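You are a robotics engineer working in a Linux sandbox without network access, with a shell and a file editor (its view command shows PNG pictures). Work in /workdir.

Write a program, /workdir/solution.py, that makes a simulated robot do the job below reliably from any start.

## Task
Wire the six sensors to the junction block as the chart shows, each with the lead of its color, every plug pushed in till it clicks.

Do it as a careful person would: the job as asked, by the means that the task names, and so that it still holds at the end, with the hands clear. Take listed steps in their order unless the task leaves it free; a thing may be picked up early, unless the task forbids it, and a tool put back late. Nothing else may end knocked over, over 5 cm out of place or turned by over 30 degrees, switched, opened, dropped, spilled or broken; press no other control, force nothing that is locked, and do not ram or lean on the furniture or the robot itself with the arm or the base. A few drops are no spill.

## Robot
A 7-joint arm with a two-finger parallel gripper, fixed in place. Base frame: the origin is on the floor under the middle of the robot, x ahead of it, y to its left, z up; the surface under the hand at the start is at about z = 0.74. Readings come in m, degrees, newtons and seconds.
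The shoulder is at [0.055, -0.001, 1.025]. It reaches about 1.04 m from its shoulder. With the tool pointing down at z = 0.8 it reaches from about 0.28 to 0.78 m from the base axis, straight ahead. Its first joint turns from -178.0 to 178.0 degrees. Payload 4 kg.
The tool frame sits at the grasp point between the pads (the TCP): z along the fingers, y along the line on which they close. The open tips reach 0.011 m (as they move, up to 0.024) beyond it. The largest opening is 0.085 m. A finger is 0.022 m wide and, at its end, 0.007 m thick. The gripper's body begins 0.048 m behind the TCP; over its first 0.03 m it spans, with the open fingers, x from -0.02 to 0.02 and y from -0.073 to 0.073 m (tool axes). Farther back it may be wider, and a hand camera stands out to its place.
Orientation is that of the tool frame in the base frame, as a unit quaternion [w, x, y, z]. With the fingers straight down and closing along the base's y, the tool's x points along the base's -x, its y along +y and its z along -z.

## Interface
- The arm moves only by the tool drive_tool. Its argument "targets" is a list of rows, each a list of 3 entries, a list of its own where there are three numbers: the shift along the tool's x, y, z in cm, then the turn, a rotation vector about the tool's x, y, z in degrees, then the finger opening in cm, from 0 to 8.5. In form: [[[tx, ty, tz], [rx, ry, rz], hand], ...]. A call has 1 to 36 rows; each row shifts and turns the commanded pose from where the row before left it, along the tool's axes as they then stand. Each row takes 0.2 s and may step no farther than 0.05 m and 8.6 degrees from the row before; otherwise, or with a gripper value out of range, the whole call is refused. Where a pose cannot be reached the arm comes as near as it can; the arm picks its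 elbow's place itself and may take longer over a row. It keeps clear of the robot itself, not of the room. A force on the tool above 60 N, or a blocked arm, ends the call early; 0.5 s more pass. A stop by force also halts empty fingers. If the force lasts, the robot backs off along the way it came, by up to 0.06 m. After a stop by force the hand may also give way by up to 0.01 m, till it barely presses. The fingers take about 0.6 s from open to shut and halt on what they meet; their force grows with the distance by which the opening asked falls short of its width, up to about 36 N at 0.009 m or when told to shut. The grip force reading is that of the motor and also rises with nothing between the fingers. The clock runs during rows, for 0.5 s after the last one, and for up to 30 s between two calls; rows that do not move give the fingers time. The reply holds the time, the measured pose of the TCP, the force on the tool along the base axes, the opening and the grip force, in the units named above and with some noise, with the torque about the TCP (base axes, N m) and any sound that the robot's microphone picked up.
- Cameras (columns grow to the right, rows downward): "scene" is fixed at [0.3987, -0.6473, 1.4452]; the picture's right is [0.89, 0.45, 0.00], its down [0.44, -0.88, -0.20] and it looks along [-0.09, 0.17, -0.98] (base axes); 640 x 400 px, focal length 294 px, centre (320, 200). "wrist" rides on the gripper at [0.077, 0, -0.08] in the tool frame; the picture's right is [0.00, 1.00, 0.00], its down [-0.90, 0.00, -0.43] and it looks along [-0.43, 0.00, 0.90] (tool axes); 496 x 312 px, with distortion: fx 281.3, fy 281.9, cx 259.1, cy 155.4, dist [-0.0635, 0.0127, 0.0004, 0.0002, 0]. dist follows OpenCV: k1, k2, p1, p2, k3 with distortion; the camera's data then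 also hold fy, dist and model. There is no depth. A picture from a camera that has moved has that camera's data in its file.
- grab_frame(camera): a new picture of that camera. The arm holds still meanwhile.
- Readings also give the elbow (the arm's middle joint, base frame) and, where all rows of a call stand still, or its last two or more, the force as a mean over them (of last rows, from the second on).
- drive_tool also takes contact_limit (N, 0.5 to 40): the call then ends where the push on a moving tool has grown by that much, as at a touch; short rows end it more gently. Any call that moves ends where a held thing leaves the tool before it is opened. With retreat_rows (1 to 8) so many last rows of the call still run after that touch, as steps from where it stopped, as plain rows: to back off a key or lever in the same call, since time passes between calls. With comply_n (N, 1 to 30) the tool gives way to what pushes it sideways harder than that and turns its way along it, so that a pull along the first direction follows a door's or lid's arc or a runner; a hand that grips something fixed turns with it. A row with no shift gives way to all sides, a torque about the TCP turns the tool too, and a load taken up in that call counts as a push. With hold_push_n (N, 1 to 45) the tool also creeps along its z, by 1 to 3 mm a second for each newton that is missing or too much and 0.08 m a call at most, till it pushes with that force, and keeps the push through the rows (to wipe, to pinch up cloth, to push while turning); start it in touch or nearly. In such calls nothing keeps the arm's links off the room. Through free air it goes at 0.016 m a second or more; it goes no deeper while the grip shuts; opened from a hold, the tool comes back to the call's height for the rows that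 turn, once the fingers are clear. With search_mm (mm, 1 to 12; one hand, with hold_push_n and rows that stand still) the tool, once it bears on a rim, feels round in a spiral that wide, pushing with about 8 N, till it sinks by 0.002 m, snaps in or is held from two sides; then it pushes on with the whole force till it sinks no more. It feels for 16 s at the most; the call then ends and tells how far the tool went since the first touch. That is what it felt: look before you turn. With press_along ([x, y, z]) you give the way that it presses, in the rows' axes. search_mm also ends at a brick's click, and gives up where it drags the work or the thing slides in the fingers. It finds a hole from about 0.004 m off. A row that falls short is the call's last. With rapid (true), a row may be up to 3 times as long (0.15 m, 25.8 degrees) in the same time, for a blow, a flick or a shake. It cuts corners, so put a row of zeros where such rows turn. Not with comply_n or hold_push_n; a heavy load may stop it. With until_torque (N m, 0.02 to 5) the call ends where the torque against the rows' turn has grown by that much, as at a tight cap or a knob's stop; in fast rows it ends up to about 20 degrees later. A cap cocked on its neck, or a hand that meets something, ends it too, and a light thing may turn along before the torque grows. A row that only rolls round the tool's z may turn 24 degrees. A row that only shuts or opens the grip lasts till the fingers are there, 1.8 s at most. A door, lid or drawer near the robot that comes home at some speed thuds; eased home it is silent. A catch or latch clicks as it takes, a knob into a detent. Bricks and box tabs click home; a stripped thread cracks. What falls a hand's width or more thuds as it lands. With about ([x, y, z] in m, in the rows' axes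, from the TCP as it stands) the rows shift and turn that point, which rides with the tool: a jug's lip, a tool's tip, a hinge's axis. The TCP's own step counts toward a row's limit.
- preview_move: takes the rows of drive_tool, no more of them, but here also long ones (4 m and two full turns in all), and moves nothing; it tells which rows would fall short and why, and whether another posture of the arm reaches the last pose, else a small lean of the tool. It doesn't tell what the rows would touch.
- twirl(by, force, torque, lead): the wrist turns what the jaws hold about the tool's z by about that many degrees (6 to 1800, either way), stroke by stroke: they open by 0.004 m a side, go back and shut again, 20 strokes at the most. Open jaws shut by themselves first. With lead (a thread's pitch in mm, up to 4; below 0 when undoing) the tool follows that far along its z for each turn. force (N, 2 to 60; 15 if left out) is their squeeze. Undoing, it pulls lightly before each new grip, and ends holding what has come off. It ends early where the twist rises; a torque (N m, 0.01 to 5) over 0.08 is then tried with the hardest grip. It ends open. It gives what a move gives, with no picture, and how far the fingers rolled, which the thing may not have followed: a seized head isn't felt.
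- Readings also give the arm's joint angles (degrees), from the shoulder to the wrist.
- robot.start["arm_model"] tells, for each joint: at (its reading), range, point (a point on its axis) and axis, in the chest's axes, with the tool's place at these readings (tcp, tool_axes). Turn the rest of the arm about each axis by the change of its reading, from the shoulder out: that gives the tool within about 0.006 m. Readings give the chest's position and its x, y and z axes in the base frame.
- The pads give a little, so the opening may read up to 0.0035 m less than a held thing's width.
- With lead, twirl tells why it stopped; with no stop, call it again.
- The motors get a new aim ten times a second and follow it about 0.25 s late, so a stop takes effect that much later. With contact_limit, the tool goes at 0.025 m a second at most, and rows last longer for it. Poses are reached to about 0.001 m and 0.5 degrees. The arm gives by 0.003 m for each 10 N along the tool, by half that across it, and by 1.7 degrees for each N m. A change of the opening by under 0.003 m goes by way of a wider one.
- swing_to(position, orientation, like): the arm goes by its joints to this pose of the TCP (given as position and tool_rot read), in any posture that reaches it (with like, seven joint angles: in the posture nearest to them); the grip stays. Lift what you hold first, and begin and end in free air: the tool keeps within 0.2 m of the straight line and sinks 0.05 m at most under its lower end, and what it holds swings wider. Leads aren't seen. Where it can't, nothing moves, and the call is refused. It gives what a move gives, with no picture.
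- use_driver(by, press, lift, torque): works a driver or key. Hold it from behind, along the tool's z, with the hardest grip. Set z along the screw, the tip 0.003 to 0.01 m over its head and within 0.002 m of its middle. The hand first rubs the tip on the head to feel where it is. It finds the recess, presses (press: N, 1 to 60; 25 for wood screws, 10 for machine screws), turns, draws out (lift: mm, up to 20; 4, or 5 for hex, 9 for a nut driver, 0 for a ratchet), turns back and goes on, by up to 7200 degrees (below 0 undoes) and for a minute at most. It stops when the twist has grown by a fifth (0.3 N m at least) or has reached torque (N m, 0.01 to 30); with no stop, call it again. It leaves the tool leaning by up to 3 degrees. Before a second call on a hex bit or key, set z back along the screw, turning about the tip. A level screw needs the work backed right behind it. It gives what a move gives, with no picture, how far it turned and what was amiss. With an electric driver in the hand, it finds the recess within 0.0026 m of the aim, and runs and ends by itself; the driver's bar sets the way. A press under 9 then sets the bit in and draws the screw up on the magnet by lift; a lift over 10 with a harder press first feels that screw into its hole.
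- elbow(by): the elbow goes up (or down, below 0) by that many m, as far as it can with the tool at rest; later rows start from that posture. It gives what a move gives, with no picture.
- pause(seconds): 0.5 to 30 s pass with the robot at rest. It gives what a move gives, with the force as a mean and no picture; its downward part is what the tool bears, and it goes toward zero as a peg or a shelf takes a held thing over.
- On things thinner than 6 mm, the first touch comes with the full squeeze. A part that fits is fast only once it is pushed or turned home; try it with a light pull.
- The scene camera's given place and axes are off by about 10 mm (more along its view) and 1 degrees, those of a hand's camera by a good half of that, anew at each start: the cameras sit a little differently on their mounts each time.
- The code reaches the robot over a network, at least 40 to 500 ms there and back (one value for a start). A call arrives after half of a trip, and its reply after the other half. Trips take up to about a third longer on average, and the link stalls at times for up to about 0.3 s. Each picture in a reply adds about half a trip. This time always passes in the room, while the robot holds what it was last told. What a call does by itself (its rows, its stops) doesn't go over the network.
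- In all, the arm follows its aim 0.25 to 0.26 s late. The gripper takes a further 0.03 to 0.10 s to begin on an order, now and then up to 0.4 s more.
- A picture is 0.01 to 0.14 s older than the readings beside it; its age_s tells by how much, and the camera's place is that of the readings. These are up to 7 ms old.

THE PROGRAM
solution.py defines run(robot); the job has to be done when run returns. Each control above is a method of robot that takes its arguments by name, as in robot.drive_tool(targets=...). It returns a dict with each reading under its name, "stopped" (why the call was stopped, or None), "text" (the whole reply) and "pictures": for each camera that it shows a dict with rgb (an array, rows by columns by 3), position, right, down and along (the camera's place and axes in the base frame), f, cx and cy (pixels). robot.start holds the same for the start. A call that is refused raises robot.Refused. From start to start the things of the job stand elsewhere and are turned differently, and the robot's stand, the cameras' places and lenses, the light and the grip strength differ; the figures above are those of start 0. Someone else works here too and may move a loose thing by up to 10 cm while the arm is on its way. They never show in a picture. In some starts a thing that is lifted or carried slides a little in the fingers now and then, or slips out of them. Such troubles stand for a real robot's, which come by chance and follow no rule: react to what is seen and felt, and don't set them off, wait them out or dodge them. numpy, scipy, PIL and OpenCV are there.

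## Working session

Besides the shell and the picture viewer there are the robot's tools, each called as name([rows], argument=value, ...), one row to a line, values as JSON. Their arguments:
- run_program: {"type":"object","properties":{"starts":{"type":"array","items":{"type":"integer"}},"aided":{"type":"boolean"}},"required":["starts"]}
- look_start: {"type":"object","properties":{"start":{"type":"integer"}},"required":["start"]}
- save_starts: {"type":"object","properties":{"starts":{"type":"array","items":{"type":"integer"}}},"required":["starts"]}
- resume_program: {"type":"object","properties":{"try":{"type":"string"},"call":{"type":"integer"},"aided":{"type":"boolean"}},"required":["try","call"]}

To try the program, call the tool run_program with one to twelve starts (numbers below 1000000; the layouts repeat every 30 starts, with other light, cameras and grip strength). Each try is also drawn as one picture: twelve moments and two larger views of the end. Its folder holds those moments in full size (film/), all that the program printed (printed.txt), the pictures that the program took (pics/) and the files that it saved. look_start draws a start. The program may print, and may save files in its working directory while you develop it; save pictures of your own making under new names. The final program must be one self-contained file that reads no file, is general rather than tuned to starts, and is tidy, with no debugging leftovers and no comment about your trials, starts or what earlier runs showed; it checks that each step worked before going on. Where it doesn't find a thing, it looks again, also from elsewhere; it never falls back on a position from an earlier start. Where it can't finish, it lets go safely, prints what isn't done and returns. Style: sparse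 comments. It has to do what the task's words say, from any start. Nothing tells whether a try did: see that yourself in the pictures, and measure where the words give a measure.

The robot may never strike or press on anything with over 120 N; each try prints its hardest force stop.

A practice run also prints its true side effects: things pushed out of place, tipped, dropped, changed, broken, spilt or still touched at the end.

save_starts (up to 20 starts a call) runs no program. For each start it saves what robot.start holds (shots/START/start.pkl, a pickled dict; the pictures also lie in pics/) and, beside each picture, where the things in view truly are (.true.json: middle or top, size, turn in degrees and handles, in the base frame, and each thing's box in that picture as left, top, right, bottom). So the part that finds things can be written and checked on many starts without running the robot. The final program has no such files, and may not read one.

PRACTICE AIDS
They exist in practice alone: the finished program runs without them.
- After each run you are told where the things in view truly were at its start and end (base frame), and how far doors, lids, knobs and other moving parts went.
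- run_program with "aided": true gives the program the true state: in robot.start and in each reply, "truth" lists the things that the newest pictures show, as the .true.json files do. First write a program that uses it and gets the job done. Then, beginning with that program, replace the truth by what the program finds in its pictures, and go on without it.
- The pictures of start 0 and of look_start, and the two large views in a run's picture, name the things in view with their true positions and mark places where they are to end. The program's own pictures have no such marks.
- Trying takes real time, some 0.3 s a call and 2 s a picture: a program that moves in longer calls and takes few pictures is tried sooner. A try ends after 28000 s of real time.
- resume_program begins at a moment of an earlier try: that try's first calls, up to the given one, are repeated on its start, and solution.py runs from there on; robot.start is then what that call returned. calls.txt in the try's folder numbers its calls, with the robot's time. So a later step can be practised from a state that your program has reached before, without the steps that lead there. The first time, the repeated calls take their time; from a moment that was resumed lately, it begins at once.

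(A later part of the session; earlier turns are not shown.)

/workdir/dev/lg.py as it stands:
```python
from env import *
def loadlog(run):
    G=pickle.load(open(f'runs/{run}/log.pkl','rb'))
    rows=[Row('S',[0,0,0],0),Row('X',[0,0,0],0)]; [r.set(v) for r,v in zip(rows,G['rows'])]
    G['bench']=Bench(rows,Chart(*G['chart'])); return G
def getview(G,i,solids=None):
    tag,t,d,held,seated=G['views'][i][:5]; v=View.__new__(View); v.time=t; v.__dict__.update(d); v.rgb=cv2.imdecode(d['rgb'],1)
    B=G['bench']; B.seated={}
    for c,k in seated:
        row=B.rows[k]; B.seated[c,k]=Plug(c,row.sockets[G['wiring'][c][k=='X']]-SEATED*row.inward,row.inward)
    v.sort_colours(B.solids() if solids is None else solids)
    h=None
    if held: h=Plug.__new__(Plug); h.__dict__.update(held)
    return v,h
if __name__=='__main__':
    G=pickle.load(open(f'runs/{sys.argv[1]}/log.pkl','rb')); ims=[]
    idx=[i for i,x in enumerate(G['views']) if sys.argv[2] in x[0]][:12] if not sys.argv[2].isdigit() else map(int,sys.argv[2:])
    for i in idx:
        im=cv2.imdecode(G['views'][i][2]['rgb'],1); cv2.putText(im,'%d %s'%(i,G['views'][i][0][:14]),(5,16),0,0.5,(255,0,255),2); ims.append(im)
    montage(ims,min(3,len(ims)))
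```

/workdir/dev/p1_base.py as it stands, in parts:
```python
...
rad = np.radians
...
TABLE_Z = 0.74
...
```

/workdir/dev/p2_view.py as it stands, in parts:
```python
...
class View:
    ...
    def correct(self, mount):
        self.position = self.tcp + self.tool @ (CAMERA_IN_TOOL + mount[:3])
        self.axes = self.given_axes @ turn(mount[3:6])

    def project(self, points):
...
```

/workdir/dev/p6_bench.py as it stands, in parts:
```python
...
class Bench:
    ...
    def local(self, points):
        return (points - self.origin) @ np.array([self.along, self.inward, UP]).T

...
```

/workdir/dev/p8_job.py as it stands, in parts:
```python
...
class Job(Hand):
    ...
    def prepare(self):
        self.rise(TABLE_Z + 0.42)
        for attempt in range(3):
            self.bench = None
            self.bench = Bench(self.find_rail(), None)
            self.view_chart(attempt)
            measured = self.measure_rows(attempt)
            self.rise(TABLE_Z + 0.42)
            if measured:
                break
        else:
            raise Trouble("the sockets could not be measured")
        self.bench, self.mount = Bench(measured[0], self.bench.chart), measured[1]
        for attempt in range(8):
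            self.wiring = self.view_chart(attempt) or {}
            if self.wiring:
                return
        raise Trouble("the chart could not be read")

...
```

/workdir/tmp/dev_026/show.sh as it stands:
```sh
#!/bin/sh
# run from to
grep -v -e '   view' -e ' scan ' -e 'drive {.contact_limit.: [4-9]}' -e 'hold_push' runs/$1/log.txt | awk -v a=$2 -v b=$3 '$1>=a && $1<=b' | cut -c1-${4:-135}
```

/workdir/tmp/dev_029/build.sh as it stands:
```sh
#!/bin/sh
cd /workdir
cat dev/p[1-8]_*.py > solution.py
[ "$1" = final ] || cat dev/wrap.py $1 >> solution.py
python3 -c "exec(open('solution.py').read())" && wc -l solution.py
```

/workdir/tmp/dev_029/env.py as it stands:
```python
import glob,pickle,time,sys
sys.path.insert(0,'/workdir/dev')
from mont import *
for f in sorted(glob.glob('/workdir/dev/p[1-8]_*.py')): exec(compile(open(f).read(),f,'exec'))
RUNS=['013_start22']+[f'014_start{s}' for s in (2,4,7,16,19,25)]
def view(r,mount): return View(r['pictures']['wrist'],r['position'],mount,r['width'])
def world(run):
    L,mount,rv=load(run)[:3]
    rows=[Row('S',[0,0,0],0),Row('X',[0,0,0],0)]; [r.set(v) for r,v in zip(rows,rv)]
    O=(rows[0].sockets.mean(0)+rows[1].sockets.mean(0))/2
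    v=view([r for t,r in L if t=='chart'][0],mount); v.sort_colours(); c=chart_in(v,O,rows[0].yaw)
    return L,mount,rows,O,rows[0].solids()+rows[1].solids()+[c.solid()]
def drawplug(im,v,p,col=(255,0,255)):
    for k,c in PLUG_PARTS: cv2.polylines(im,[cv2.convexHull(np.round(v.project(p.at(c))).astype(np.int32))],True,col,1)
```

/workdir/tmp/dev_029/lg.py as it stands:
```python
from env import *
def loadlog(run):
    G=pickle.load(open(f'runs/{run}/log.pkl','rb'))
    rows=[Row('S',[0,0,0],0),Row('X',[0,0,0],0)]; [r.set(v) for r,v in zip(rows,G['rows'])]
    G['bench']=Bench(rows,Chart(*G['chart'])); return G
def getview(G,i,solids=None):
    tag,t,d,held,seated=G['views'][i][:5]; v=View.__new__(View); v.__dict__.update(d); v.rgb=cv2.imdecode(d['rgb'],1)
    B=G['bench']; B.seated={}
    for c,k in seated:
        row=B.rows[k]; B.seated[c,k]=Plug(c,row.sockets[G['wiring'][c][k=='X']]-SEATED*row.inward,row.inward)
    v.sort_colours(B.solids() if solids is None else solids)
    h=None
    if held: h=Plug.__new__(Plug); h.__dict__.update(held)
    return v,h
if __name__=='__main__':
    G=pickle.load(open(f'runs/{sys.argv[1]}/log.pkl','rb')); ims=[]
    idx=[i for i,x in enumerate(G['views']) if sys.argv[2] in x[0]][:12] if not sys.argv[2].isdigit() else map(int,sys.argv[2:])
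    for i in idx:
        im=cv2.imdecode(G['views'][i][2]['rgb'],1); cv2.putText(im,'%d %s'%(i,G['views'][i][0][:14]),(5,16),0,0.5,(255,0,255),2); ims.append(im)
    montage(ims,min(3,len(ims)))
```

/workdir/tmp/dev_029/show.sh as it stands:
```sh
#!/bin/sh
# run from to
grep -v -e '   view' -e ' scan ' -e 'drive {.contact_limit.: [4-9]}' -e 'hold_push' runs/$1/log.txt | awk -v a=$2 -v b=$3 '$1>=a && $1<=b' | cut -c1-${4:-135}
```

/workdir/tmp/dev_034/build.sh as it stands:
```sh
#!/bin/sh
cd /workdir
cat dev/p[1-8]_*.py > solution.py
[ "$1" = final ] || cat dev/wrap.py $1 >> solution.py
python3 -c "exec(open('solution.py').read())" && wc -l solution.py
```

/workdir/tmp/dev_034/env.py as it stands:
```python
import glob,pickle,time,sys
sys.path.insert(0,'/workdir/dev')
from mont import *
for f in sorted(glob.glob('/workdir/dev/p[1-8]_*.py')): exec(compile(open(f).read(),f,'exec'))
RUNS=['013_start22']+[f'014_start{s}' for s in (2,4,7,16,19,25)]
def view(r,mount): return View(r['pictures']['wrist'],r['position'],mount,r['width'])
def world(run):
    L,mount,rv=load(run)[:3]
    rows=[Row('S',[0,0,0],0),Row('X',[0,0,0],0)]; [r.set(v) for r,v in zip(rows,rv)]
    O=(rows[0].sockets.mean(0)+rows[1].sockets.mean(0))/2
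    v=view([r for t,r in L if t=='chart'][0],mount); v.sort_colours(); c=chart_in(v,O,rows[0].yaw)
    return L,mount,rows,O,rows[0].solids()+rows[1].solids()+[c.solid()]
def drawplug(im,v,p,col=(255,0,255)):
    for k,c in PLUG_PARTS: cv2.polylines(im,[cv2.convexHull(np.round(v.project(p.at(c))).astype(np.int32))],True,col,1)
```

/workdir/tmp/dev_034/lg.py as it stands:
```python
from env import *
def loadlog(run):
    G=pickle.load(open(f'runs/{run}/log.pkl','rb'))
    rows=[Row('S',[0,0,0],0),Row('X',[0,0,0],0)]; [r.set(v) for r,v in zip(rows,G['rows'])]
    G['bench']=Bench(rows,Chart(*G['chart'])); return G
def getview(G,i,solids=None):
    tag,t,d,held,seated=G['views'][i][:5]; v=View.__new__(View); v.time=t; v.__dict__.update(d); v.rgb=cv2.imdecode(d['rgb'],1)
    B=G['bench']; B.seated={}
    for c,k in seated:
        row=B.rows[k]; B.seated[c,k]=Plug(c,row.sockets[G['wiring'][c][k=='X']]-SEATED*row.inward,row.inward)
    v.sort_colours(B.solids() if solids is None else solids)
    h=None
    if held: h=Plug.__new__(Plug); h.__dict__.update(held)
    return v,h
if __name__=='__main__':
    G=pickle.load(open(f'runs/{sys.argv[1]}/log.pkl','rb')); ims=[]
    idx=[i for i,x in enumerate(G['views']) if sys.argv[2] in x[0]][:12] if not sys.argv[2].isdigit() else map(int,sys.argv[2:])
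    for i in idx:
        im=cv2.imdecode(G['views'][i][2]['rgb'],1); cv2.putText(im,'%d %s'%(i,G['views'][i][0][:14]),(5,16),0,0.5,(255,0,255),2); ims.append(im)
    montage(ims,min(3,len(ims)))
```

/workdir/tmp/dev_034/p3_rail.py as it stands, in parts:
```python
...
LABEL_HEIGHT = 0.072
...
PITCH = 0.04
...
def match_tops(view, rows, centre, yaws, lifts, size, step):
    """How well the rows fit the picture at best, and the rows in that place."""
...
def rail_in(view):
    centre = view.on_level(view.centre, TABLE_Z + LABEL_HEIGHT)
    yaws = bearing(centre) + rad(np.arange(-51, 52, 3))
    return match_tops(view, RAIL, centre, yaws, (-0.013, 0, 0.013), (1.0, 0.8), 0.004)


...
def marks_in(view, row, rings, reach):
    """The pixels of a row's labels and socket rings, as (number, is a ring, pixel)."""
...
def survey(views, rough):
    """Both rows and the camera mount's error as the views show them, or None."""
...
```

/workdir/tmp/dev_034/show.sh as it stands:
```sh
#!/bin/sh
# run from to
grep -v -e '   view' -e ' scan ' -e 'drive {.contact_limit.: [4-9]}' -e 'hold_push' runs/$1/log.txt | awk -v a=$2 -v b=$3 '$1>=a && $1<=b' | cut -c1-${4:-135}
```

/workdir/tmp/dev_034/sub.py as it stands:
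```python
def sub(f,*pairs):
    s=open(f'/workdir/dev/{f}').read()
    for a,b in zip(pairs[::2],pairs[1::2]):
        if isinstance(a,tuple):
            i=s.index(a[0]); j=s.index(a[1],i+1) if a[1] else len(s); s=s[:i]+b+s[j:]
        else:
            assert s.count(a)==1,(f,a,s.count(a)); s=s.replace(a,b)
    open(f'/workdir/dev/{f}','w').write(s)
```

```bash
cd /workdir; dev/show.sh 035_start136 1300 1600 170 | grep -v "refit\|took"; cat dev/p3_rail.py | sed -n 75,162p; grep "view" runs/034_start136/log.txt | head -16
```

```text
1320.7 prepared {'yellow': (0, 1), 'green': (1, 2), 'orange': (2, 0), 'blue': (3, 4), 'red': (4, 5), 'white': (5, 3)} [-0.0035 -0.0067  0.0053 -0.009  -0.0021  0.0137]
1340.6 SEARCH white
1397.3 DRAG white
1397.3  hold [0.374, 0.231, 0.025] 0.014
1401.8  hold [0.374, 0.23, 0.025] 0.014
1425.1  set down [0.42, 0.12, 0.0]
1427.3 WIRE white[0.455, 0.122, 0.007] y-65 p0 b0.89 n0.86 flip1 tilt0 roll0 op0.026 cost0.0 direct []
1430.9  sight white[0.456, 0.122, 0.007] y-65 p0 b0.91 n0.91
1430.9  take white[0.456, 0.122, 0.007] y-65 p0 b0.91 n0.91 flip1 tilt0 roll0 op0.026 cost0.0 direct 
1476.4  laid [0.45, -0.04, 0.0]
1494.3  pushed True ['snap'] off [ 0.1 -0.1  2.4]
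1503.5 WIRE white[0.343, -0.041, 0.007] y-37 p0 b0.82 n0.88 flip1 tilt0 roll0 op0.026 cost0.0 direct ['X']
1511.0  sight white[0.344, -0.041, 0.007] y-38 p0 b0.89 n0.91
1511.0  take white[0.344, -0.041, 0.007] y-38 p0 b0.89 n0.91 flip1 tilt0 roll0 op0.026 cost0.0 direct 
1556.4  pushed True ['snap'] off [0.3 0.  2. ]
1581.0 doubtful []
        a, b, score = peak(correlate([view.sample(c, points) for c in channels], seen, patterns, mask, 0.7))
        if score > best[0]:
            middle = centre + lift * UP + step * (a * along + b * inward)
            best = (score, [Row(kind, middle + place * along, yaw) for kind, place in rows])
    return best


def rail_in(view):
    centre = view.on_level(view.centre, TABLE_Z + LABEL_HEIGHT)
    yaws = bearing(centre) + rad(np.arange(-51, 52, 3))
    return match_tops(view, RAIL, centre, yaws, (-0.013, 0, 0.013), (1.0, 0.8), 0.004)


def spot(view, centre, across, along, pattern, reach, step=0.0004):
    """The pixel of a flat mark that lies near centre, or None."""
    if not view.sample(view.unhidden(), grid(centre, across, along, (0.028, 0.022), 0.002)).min() > 0.99:
        return None
    x, y, _ = np.moveaxis(grid(np.zeros(3), np.eye(3)[0], np.eye(3)[1], (0.03, 0.026), step), -1, 0)
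    shape, mask = pattern(x, y)
    shape = cv2.GaussianBlur(shape.astype(np.float32), (0, 0), 0.0005 / step)
    image = view.sample(white_and_yellow(view.rgb)[0], grid(centre, across, along, np.array([0.03, 0.026]) + 2 * reach, step))
    a, b, score = peak(np.nan_to_num(cv2.matchTemplate(image, shape, cv2.TM_CCOEFF_NORMED, mask=mask.astype(np.float32))))
    if score < 0.6 or max(abs(a), abs(b)) * step > reach - step:
        return None
    return view.project(centre + step * (a * across + b * along))


def label_pattern(x, y):
    outside = np.maximum(abs(x) - LABEL_SIZE[0] / 2, abs(y) - LABEL_SIZE[1] / 2)
    return np.clip(0.5 - outside / 0.0004, 0, 1), abs(outside) < 0.0016


def ring_pattern(x, y):
    outside = abs(np.hypot(x, y) - 0.0084) - 0.0014
    return np.clip(0.5 - outside / 0.0004, 0, 1), (np.hypot(x, y) > 0.0058) & (np.hypot(x, y) < 0.0122)


def marks_in(view, row, rings, reach):
    """The pixels of a row's labels and socket rings, as (number, is a ring, pixel)."""
    marks = []
    for k in range(6):
        if np.linalg.norm(row.labels[k] - view.position) < 0.42:
            marks.append((k, False, spot(view, row.labels[k], row.along, row.inward, label_pattern, reach)))
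        sight = row.sockets[k] - view.position
        if rings and sight @ row.inward > 1.6 * (sight @ sight):
            marks.append((k, True, spot(view, row.sockets[k], row.along, UP, ring_pattern, reach)))
    return [mark for mark in marks if mark[2] is not None]


def survey(views, rough):
    """Both rows and the camera mount's error as the views show them, or None."""
    rows = [Row(row.kind, [*row.centre[:2], TABLE_Z + LABEL_HEIGHT], row.yaw) for row in rough]
    start = np.concatenate([np.zeros(6)] + [row.values for row in rows])
    leeway = np.array([0.01] * 3 + [0.015] * 3 + [1, 1, 0.002, 1, 0.0002, 0.001, 0.001] * 2)

    def apply(x):
        for view in views:
            view.correct(x[:6])
        for row, values in zip(rows, x[6:].reshape(2, -1)):
            row.set(values)

    def misses(x, marks):
        apply(x)
        seen = [view.project((row.sockets if ring else row.labels)[k]) - uv for view, row, k, ring, uv in marks]
        return np.concatenate(seen + [0.2 * (x - start) / leeway])

    x = start
    for reach in (0.007, 0.005, 0.002):
        apply(x)
        marks = []
        for view, row in product(views, rows):
            near = row
            if x is start:
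                yaws, lifts = row.yaw + rad(np.arange(-4, 5, 2)), np.linspace(-0.024, 0.024, 9)
                score, found = match_tops(view, [(row.kind, 0)], row.centre, yaws, lifts, (0.34, 0.2), 0.002)
                if score < 0.65:
                    continue
                near = found[0]
            marks += [(view, row, *mark) for mark in marks_in(view, near, x is not start, reach)]
        if len(marks) < 16:
            return None
        for loss, scale in (("soft_l1", 2.0), ("cauchy", 0.5)):
            x = least_squares(misses, x, args=(marks,), loss=loss, f_scale=scale, x_scale=0.001).x
    errors = np.hypot(*misses(x, marks)[:2 * len(marks)].reshape(-1, 2).T)
    good = [mark for mark, error in zip(marks, errors) if error < 1.0]
    if np.median(errors) > 0.5 or any(len({id(mark[0]) for mark in good if mark[1] is row}) < 3 for row in rows):
        return None
    return rows, x[:6]
  11.0    view 0 find_rail/prepare/work [1, -5, 1, 81, 0, 79, 0]
  19.1    view 1 view_chart/prepare [46, -18, 10, 124, 50, 40, -65]
  24.9    view 2 measure_rows/prepare [55, 14, 12, 117, 26, 33, -64]
  29.4    view 3 measure_rows/prepare [0, 2, 14, 132, -18, 22, 30]
  41.2    view 4 measure_rows/prepare [2, 17, 3, 119, 13, 32, 136]
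  44.9    view 5 measure_rows/prepare [32, 24, -6, 107, 20, 38, 127]
  56.9    view 6 measure_rows/prepare [65, 33, 60, 110, -52, 52, -105]
  60.8    view 7 measure_rows/prepare [34, 29, 69, 120, -53, 52, -94]
  83.9    view 8 find_rail/prepare/work [0, -5, 0, 81, 0, 79, 0]
  92.1    view 9 view_chart/prepare [1, -11, -2, 131, 12, 10, -14]
  98.5    view 10 measure_rows/prepare [54, 12, 10, 116, 25, 37, -63]
 103.4    view 11 measure_rows/prepare [5, -1, 19, 130, -12, 27, 23]
 114.7    view 12 measure_rows/prepare [6, 16, 6, 118, 14, 36, 126]
 118.4    view 13 measure_rows/prepare [34, 24, -7, 106, 21, 42, 116]
 129.9    view 14 measure_rows/prepare [60, 30, 54, 109, -47, 53, -100]
 133.8    view 15 measure_rows/prepare [30, 27, 65, 118, -49, 54, -87]
```

```bash
cd /workdir; dev/build.sh; grep -l . runs/0[23]*/printed.txt | xargs grep -l "survey failed"; cat > dev/t14.py <<'EOF'
from lg import *
import env
run=sys.argv[1]; G=loadlog(run)
for first in map(int,sys.argv[2:]):
    views=[getview(G,i,[])[0] for i in range(first,first+6)]
    rows=list(G['bench'].rows.values())
    for v in views: v.correct(np.zeros(6))
    r=survey(views,rows); print(first, r and r[1].round(4))
    for v in views:
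        v.correct(G['mount'])
        out=[]
        for row in rows:
            m=marks_in(v,row,True,0.002)
            out.append([(('r' if ring else 'l'),round(float(np.linalg.norm(v.project((row.sockets if ring else row.labels)[k])-uv)),1)) for k,ring,uv in m])
        print('  ',[' '.join('%s%.1f'%x for x in o) for o in out])
EOF
python3 dev/t14.py 034_start136 2 10; python3 dev/lg.py 034_start136 0 1 2 3 4 5 6 7 8
```

```text
1858 solution.py
runs/034_start136/printed.txt
runs/035_start136/printed.txt
2 [-0.0034 -0.007   0.006  -0.0101 -0.0015  0.0147]
   ['l0.7 l0.7 l0.6 l0.7 l0.7 l0.6', '']
   ['l0.2', 'l0.0 l0.1 l0.3 l0.4 l0.4 l0.3']
   ['', 'l0.2 l0.2 r0.1 l0.2 r0.2 l0.3 r0.3 l0.3 r0.3 l0.4']
   ['l0.4 r0.2 l0.2 r0.5 l0.4 r0.5 l0.3 r0.4 l0.3 r0.3 l0.2 r0.3', '']
   ['l0.1 l0.4 l0.3 l0.3 l0.3', '']
   ['', 'l0.3 l0.3 r0.3 l0.4 r0.3 l0.4 r0.4 l0.4 r0.4 l0.4 r0.3']
10 [-0.0033 -0.0069  0.0058 -0.0096 -0.0014  0.0139]
   ['l0.0 l0.2 l0.1 l0.1 l0.1 l0.1', 'l0.0']
   ['l0.0', 'l0.1 l0.1 l0.2 l0.1 l0.1 l0.2']
   ['', 'l0.1 r0.1 l0.1 r0.1 l0.1 r0.1 l0.2 l0.2']
   ['l0.2 r0.1 l0.1 r0.2 l0.1 r0.0 l0.1 r0.1 l0.1 r0.0 l0.0 r0.1', 'l0.1']
   ['l0.2 l0.2 l0.2 l0.3 l0.3', '']
   ['', 'l0.2 l0.2 l0.1 r0.1 l0.1 r0.1 l0.1 r0.1 l0.1 r0.1']
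```

View /workdir/tmp/a.png

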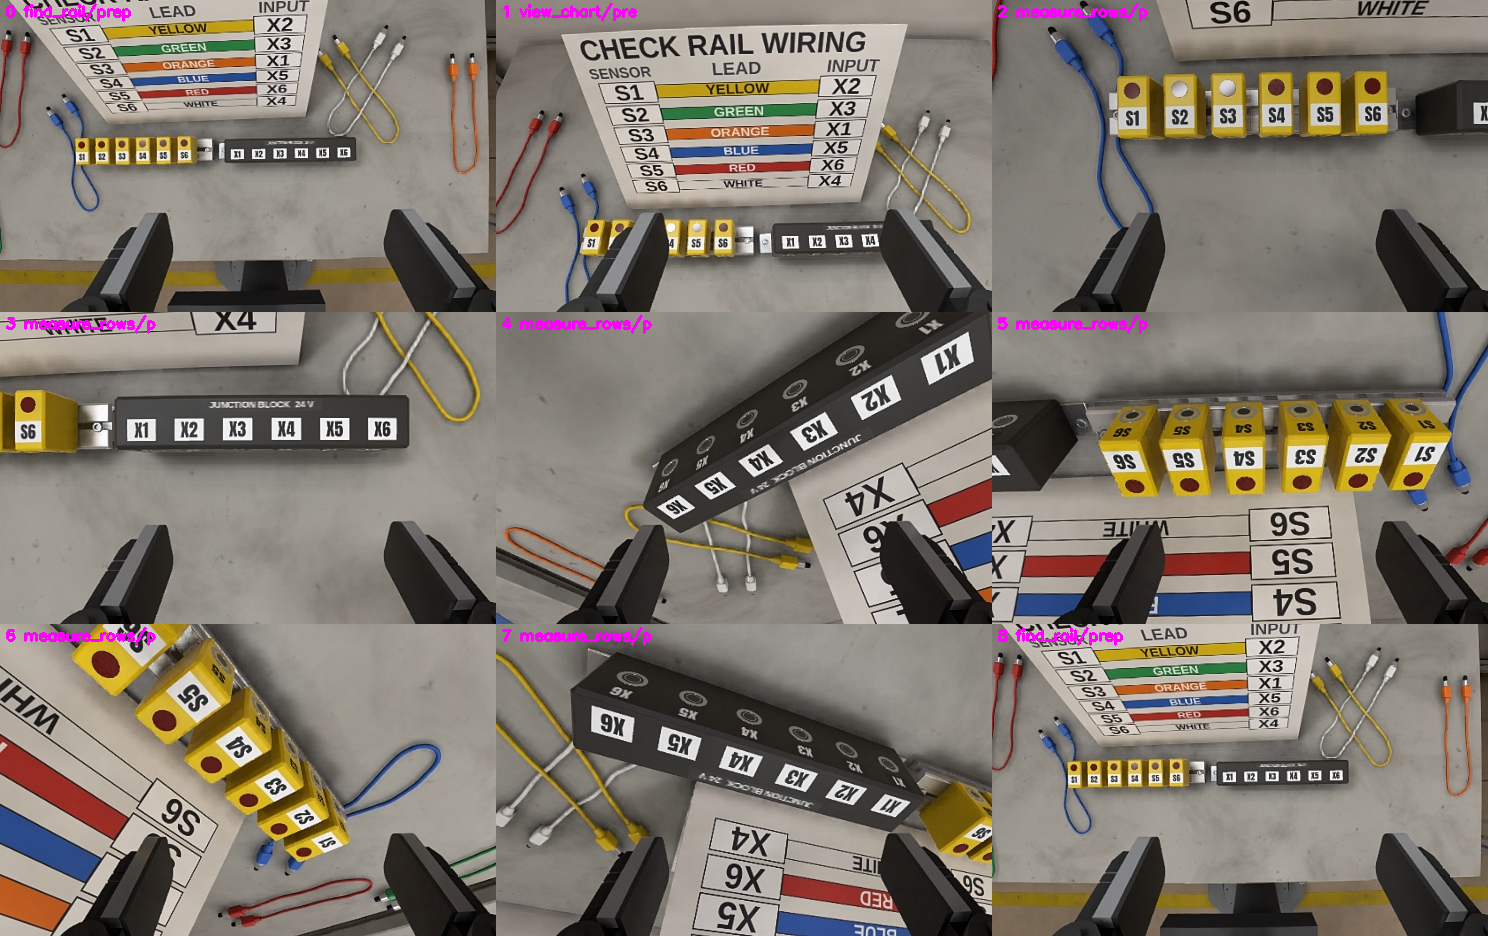

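```bash
cd /workdir; cat > dev/t15.py <<'EOF'
from lg import *
run=sys.argv[1]; G=loadlog(run); B=G['bench']
v0=getview(G,0,[])[0]; sc,rows=rail_in(v0); print(sc,[B.local(r.centre).round(3) for r in rows])
views=[getview(G,i,[])[0] for i in range(2,8)]
for k,row in enumerate(rows):
    yaws, lifts = row.yaw + rad(np.arange(-6, 7, 1.5)), np.linspace(-0.024, 0.024, 5)
    score, found = match_tops(views[k], [(row.kind, 0)], row.centre, yaws, lifts, (0.36, 0.2), 0.002)
    print(score,B.local(found[0].centre).round(3)); rows[k]=found[0] if score>0.6 else row
for view,row in product(views,rows):
    yaws, lifts = row.yaw + rad(np.arange(-4, 5, 2)), np.linspace(-0.024, 0.024, 9)
    score, found = match_tops(view, [(row.kind, 0)], [*row.centre[:2], TABLE_Z + LABEL_HEIGHT]*np.ones(3), yaws, lifts, (0.34, 0.2), 0.002)
    print(row.kind,round(score,2),found and B.local(found[0].centre).round(3), found and len(marks_in(view,found[0],False,0.007)))
r=survey(views,rows); print(r and r[1].round(4))
EOF
python3 dev/t15.py 034_start136; sed -n 1,76p dev/p3_rail.py
```

```text
0.7559529542922974 [array([-0.144,  0.019,  0.072]), array([0.156, 0.02 , 0.072])]
0.7096439599990845 [-0.143  0.019  0.084]
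0.7597379088401794 [0.157 0.018 0.084]
S 0.79 [-0.143  0.019  0.078] 6
X -1.0 None None
S -1.0 None None
X 0.77 [0.157 0.018 0.084] 6
S -1.0 None None
X 0.72 [0.1   0.012 0.078] 5
S 0.8 [-0.158  0.013  0.072] 6
X -1.0 None None
S 0.82 [-0.151  0.008  0.072] 5
X -1.0 None None
S 0.1 [-0.083  0.028  0.048] 0
X 0.71 [0.145 0.01  0.072] 6
None


# -------------------------------------------------------- sensors and block

LABEL_HEIGHT = 0.072
LABEL_SIZE = (0.024, 0.018)
PITCH = 0.04
SOCKET_FROM_LABEL = (0.016, 0.032)   # in front, below
SENSORS, BLOCK = "S", "X"
RAIL = ((SENSORS, -0.15), (BLOCK, 0.15))


class Row:
    """Six sockets side by side; yaw is the way a plug goes in."""

    def __init__(self, kind, centre, yaw):
        self.kind = kind
        self.set(np.array([*centre, yaw, PITCH, *SOCKET_FROM_LABEL]))

    def set(self, values):
        self.values = values
        self.centre, self.yaw = values[:3], values[3]
        self.inward = heading(self.yaw)
        self.along = np.cross(self.inward, UP)
        self.labels = self.centre + np.outer(np.arange(6) - 2.5, self.along) * values[4]
        self.sockets = self.labels - values[5] * self.inward - values[6] * UP

    def solids(self):
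        foot = np.array([*self.sockets.mean(0)[:2], TABLE_Z])
        if self.kind == SENSORS:
            half, depth, looks = 0.114, 0.053, ("yellow", "orange", "red", "white", "black")
        else:
            half, depth, looks = 0.124, 0.046, ("white", "black")
        return [Solid(box(foot, self.along, self.inward, (-half, half), (0, depth), (0, LABEL_HEIGHT + 0.001)), looks),
                Solid(box(foot, self.along, self.inward, (-0.146, 0.146), (0.004, 0.049), (0, 0.023)), ("white", "black"))]


def white_and_yellow(rgb):
    image = rgb.astype(np.float32) / 255
    return image.min(2), np.maximum(np.minimum(image[..., 0], image[..., 1]) - image[..., 2], 0)


def top_pattern(rows, step):
    """Whiteness, yellowness and outline of the tops of rows (kind, place along the rail)."""
    fine = 3
    length = 2 * max(abs(place) for _, place in rows) + 0.26
    x, y, _ = np.moveaxis(grid(np.zeros(3), np.eye(3)[0], np.eye(3)[1], (length, 0.08), step), -1, 0)
    white, yellow, mask = np.zeros((3,) + x.shape)
    for dx, dy in (np.mgrid[:fine, :fine].reshape(2, -1).T - (fine - 1) / 2) * step / fine:
        for kind, place in rows:
            along, back = x + dx - place, y + dy
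            side = abs(along % PITCH - PITCH / 2)
            label = (side < LABEL_SIZE[0] / 2) & (abs(back) < LABEL_SIZE[1] / 2) & (abs(along) < 3 * PITCH)
            text = (side < 0.007) & (abs(back) < 0.006)
            if kind == SENSORS:
                top = (side < 0.0135) & (back > -0.016) & (back < 0.035) & (abs(along) < 3 * PITCH)
                yellow += 0.6 * (top & ~label & (np.hypot(side, back - 0.023) > 0.0065))
            else:
                top = (abs(along) < 0.122) & (back > -0.015) & (back < 0.027)
            white += 0.2 * top + label * np.where(text, 0.35, 0.7)
            mask += top
    return (white / fine ** 2, yellow / fine ** 2), (mask > 0.7 * fine ** 2).astype(np.float32)


def match_tops(view, rows, centre, yaws, lifts, size, step):
    """How well the rows fit the picture at best, and the rows in that place."""
    patterns, mask = top_pattern(rows, step)
    channels, unhidden = white_and_yellow(view.rgb), view.unhidden()
    best = (-1.0, None)
    for yaw, lift in product(yaws, lifts):
        inward = heading(yaw)
        along = np.cross(inward, UP)
        points = grid(centre + lift * UP, along, inward, size, step)
        seen = (view.sample(unhidden, points) > 0.99).astype(np.float32)
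        a, b, score = peak(correlate([view.sample(c, points) for c in channels], seen, patterns, mask, 0.7))
        if score > best[0]:
```

```bash
cd /workdir/dev; python3 - <<'EOF'
from sub import sub
sub('p3_rail.py', '''                if score < 0.65:
''', '''                if score < 0.65 or abs((found[0].centre - row.centre) @ row.along) > 0.75 * PITCH:
''')
sub('p8_job.py', '''        for attempt in range(3):
            self.bench = None''', '''        for attempt in range(4):
            self.bench = None''')
EOF
cd ..; dev/build.sh; python3 dev/t15.py 034_start136 | tail -1
```

```text
1858 solution.py
[-0.0034 -0.007   0.006  -0.0101 -0.0015  0.0147]
```

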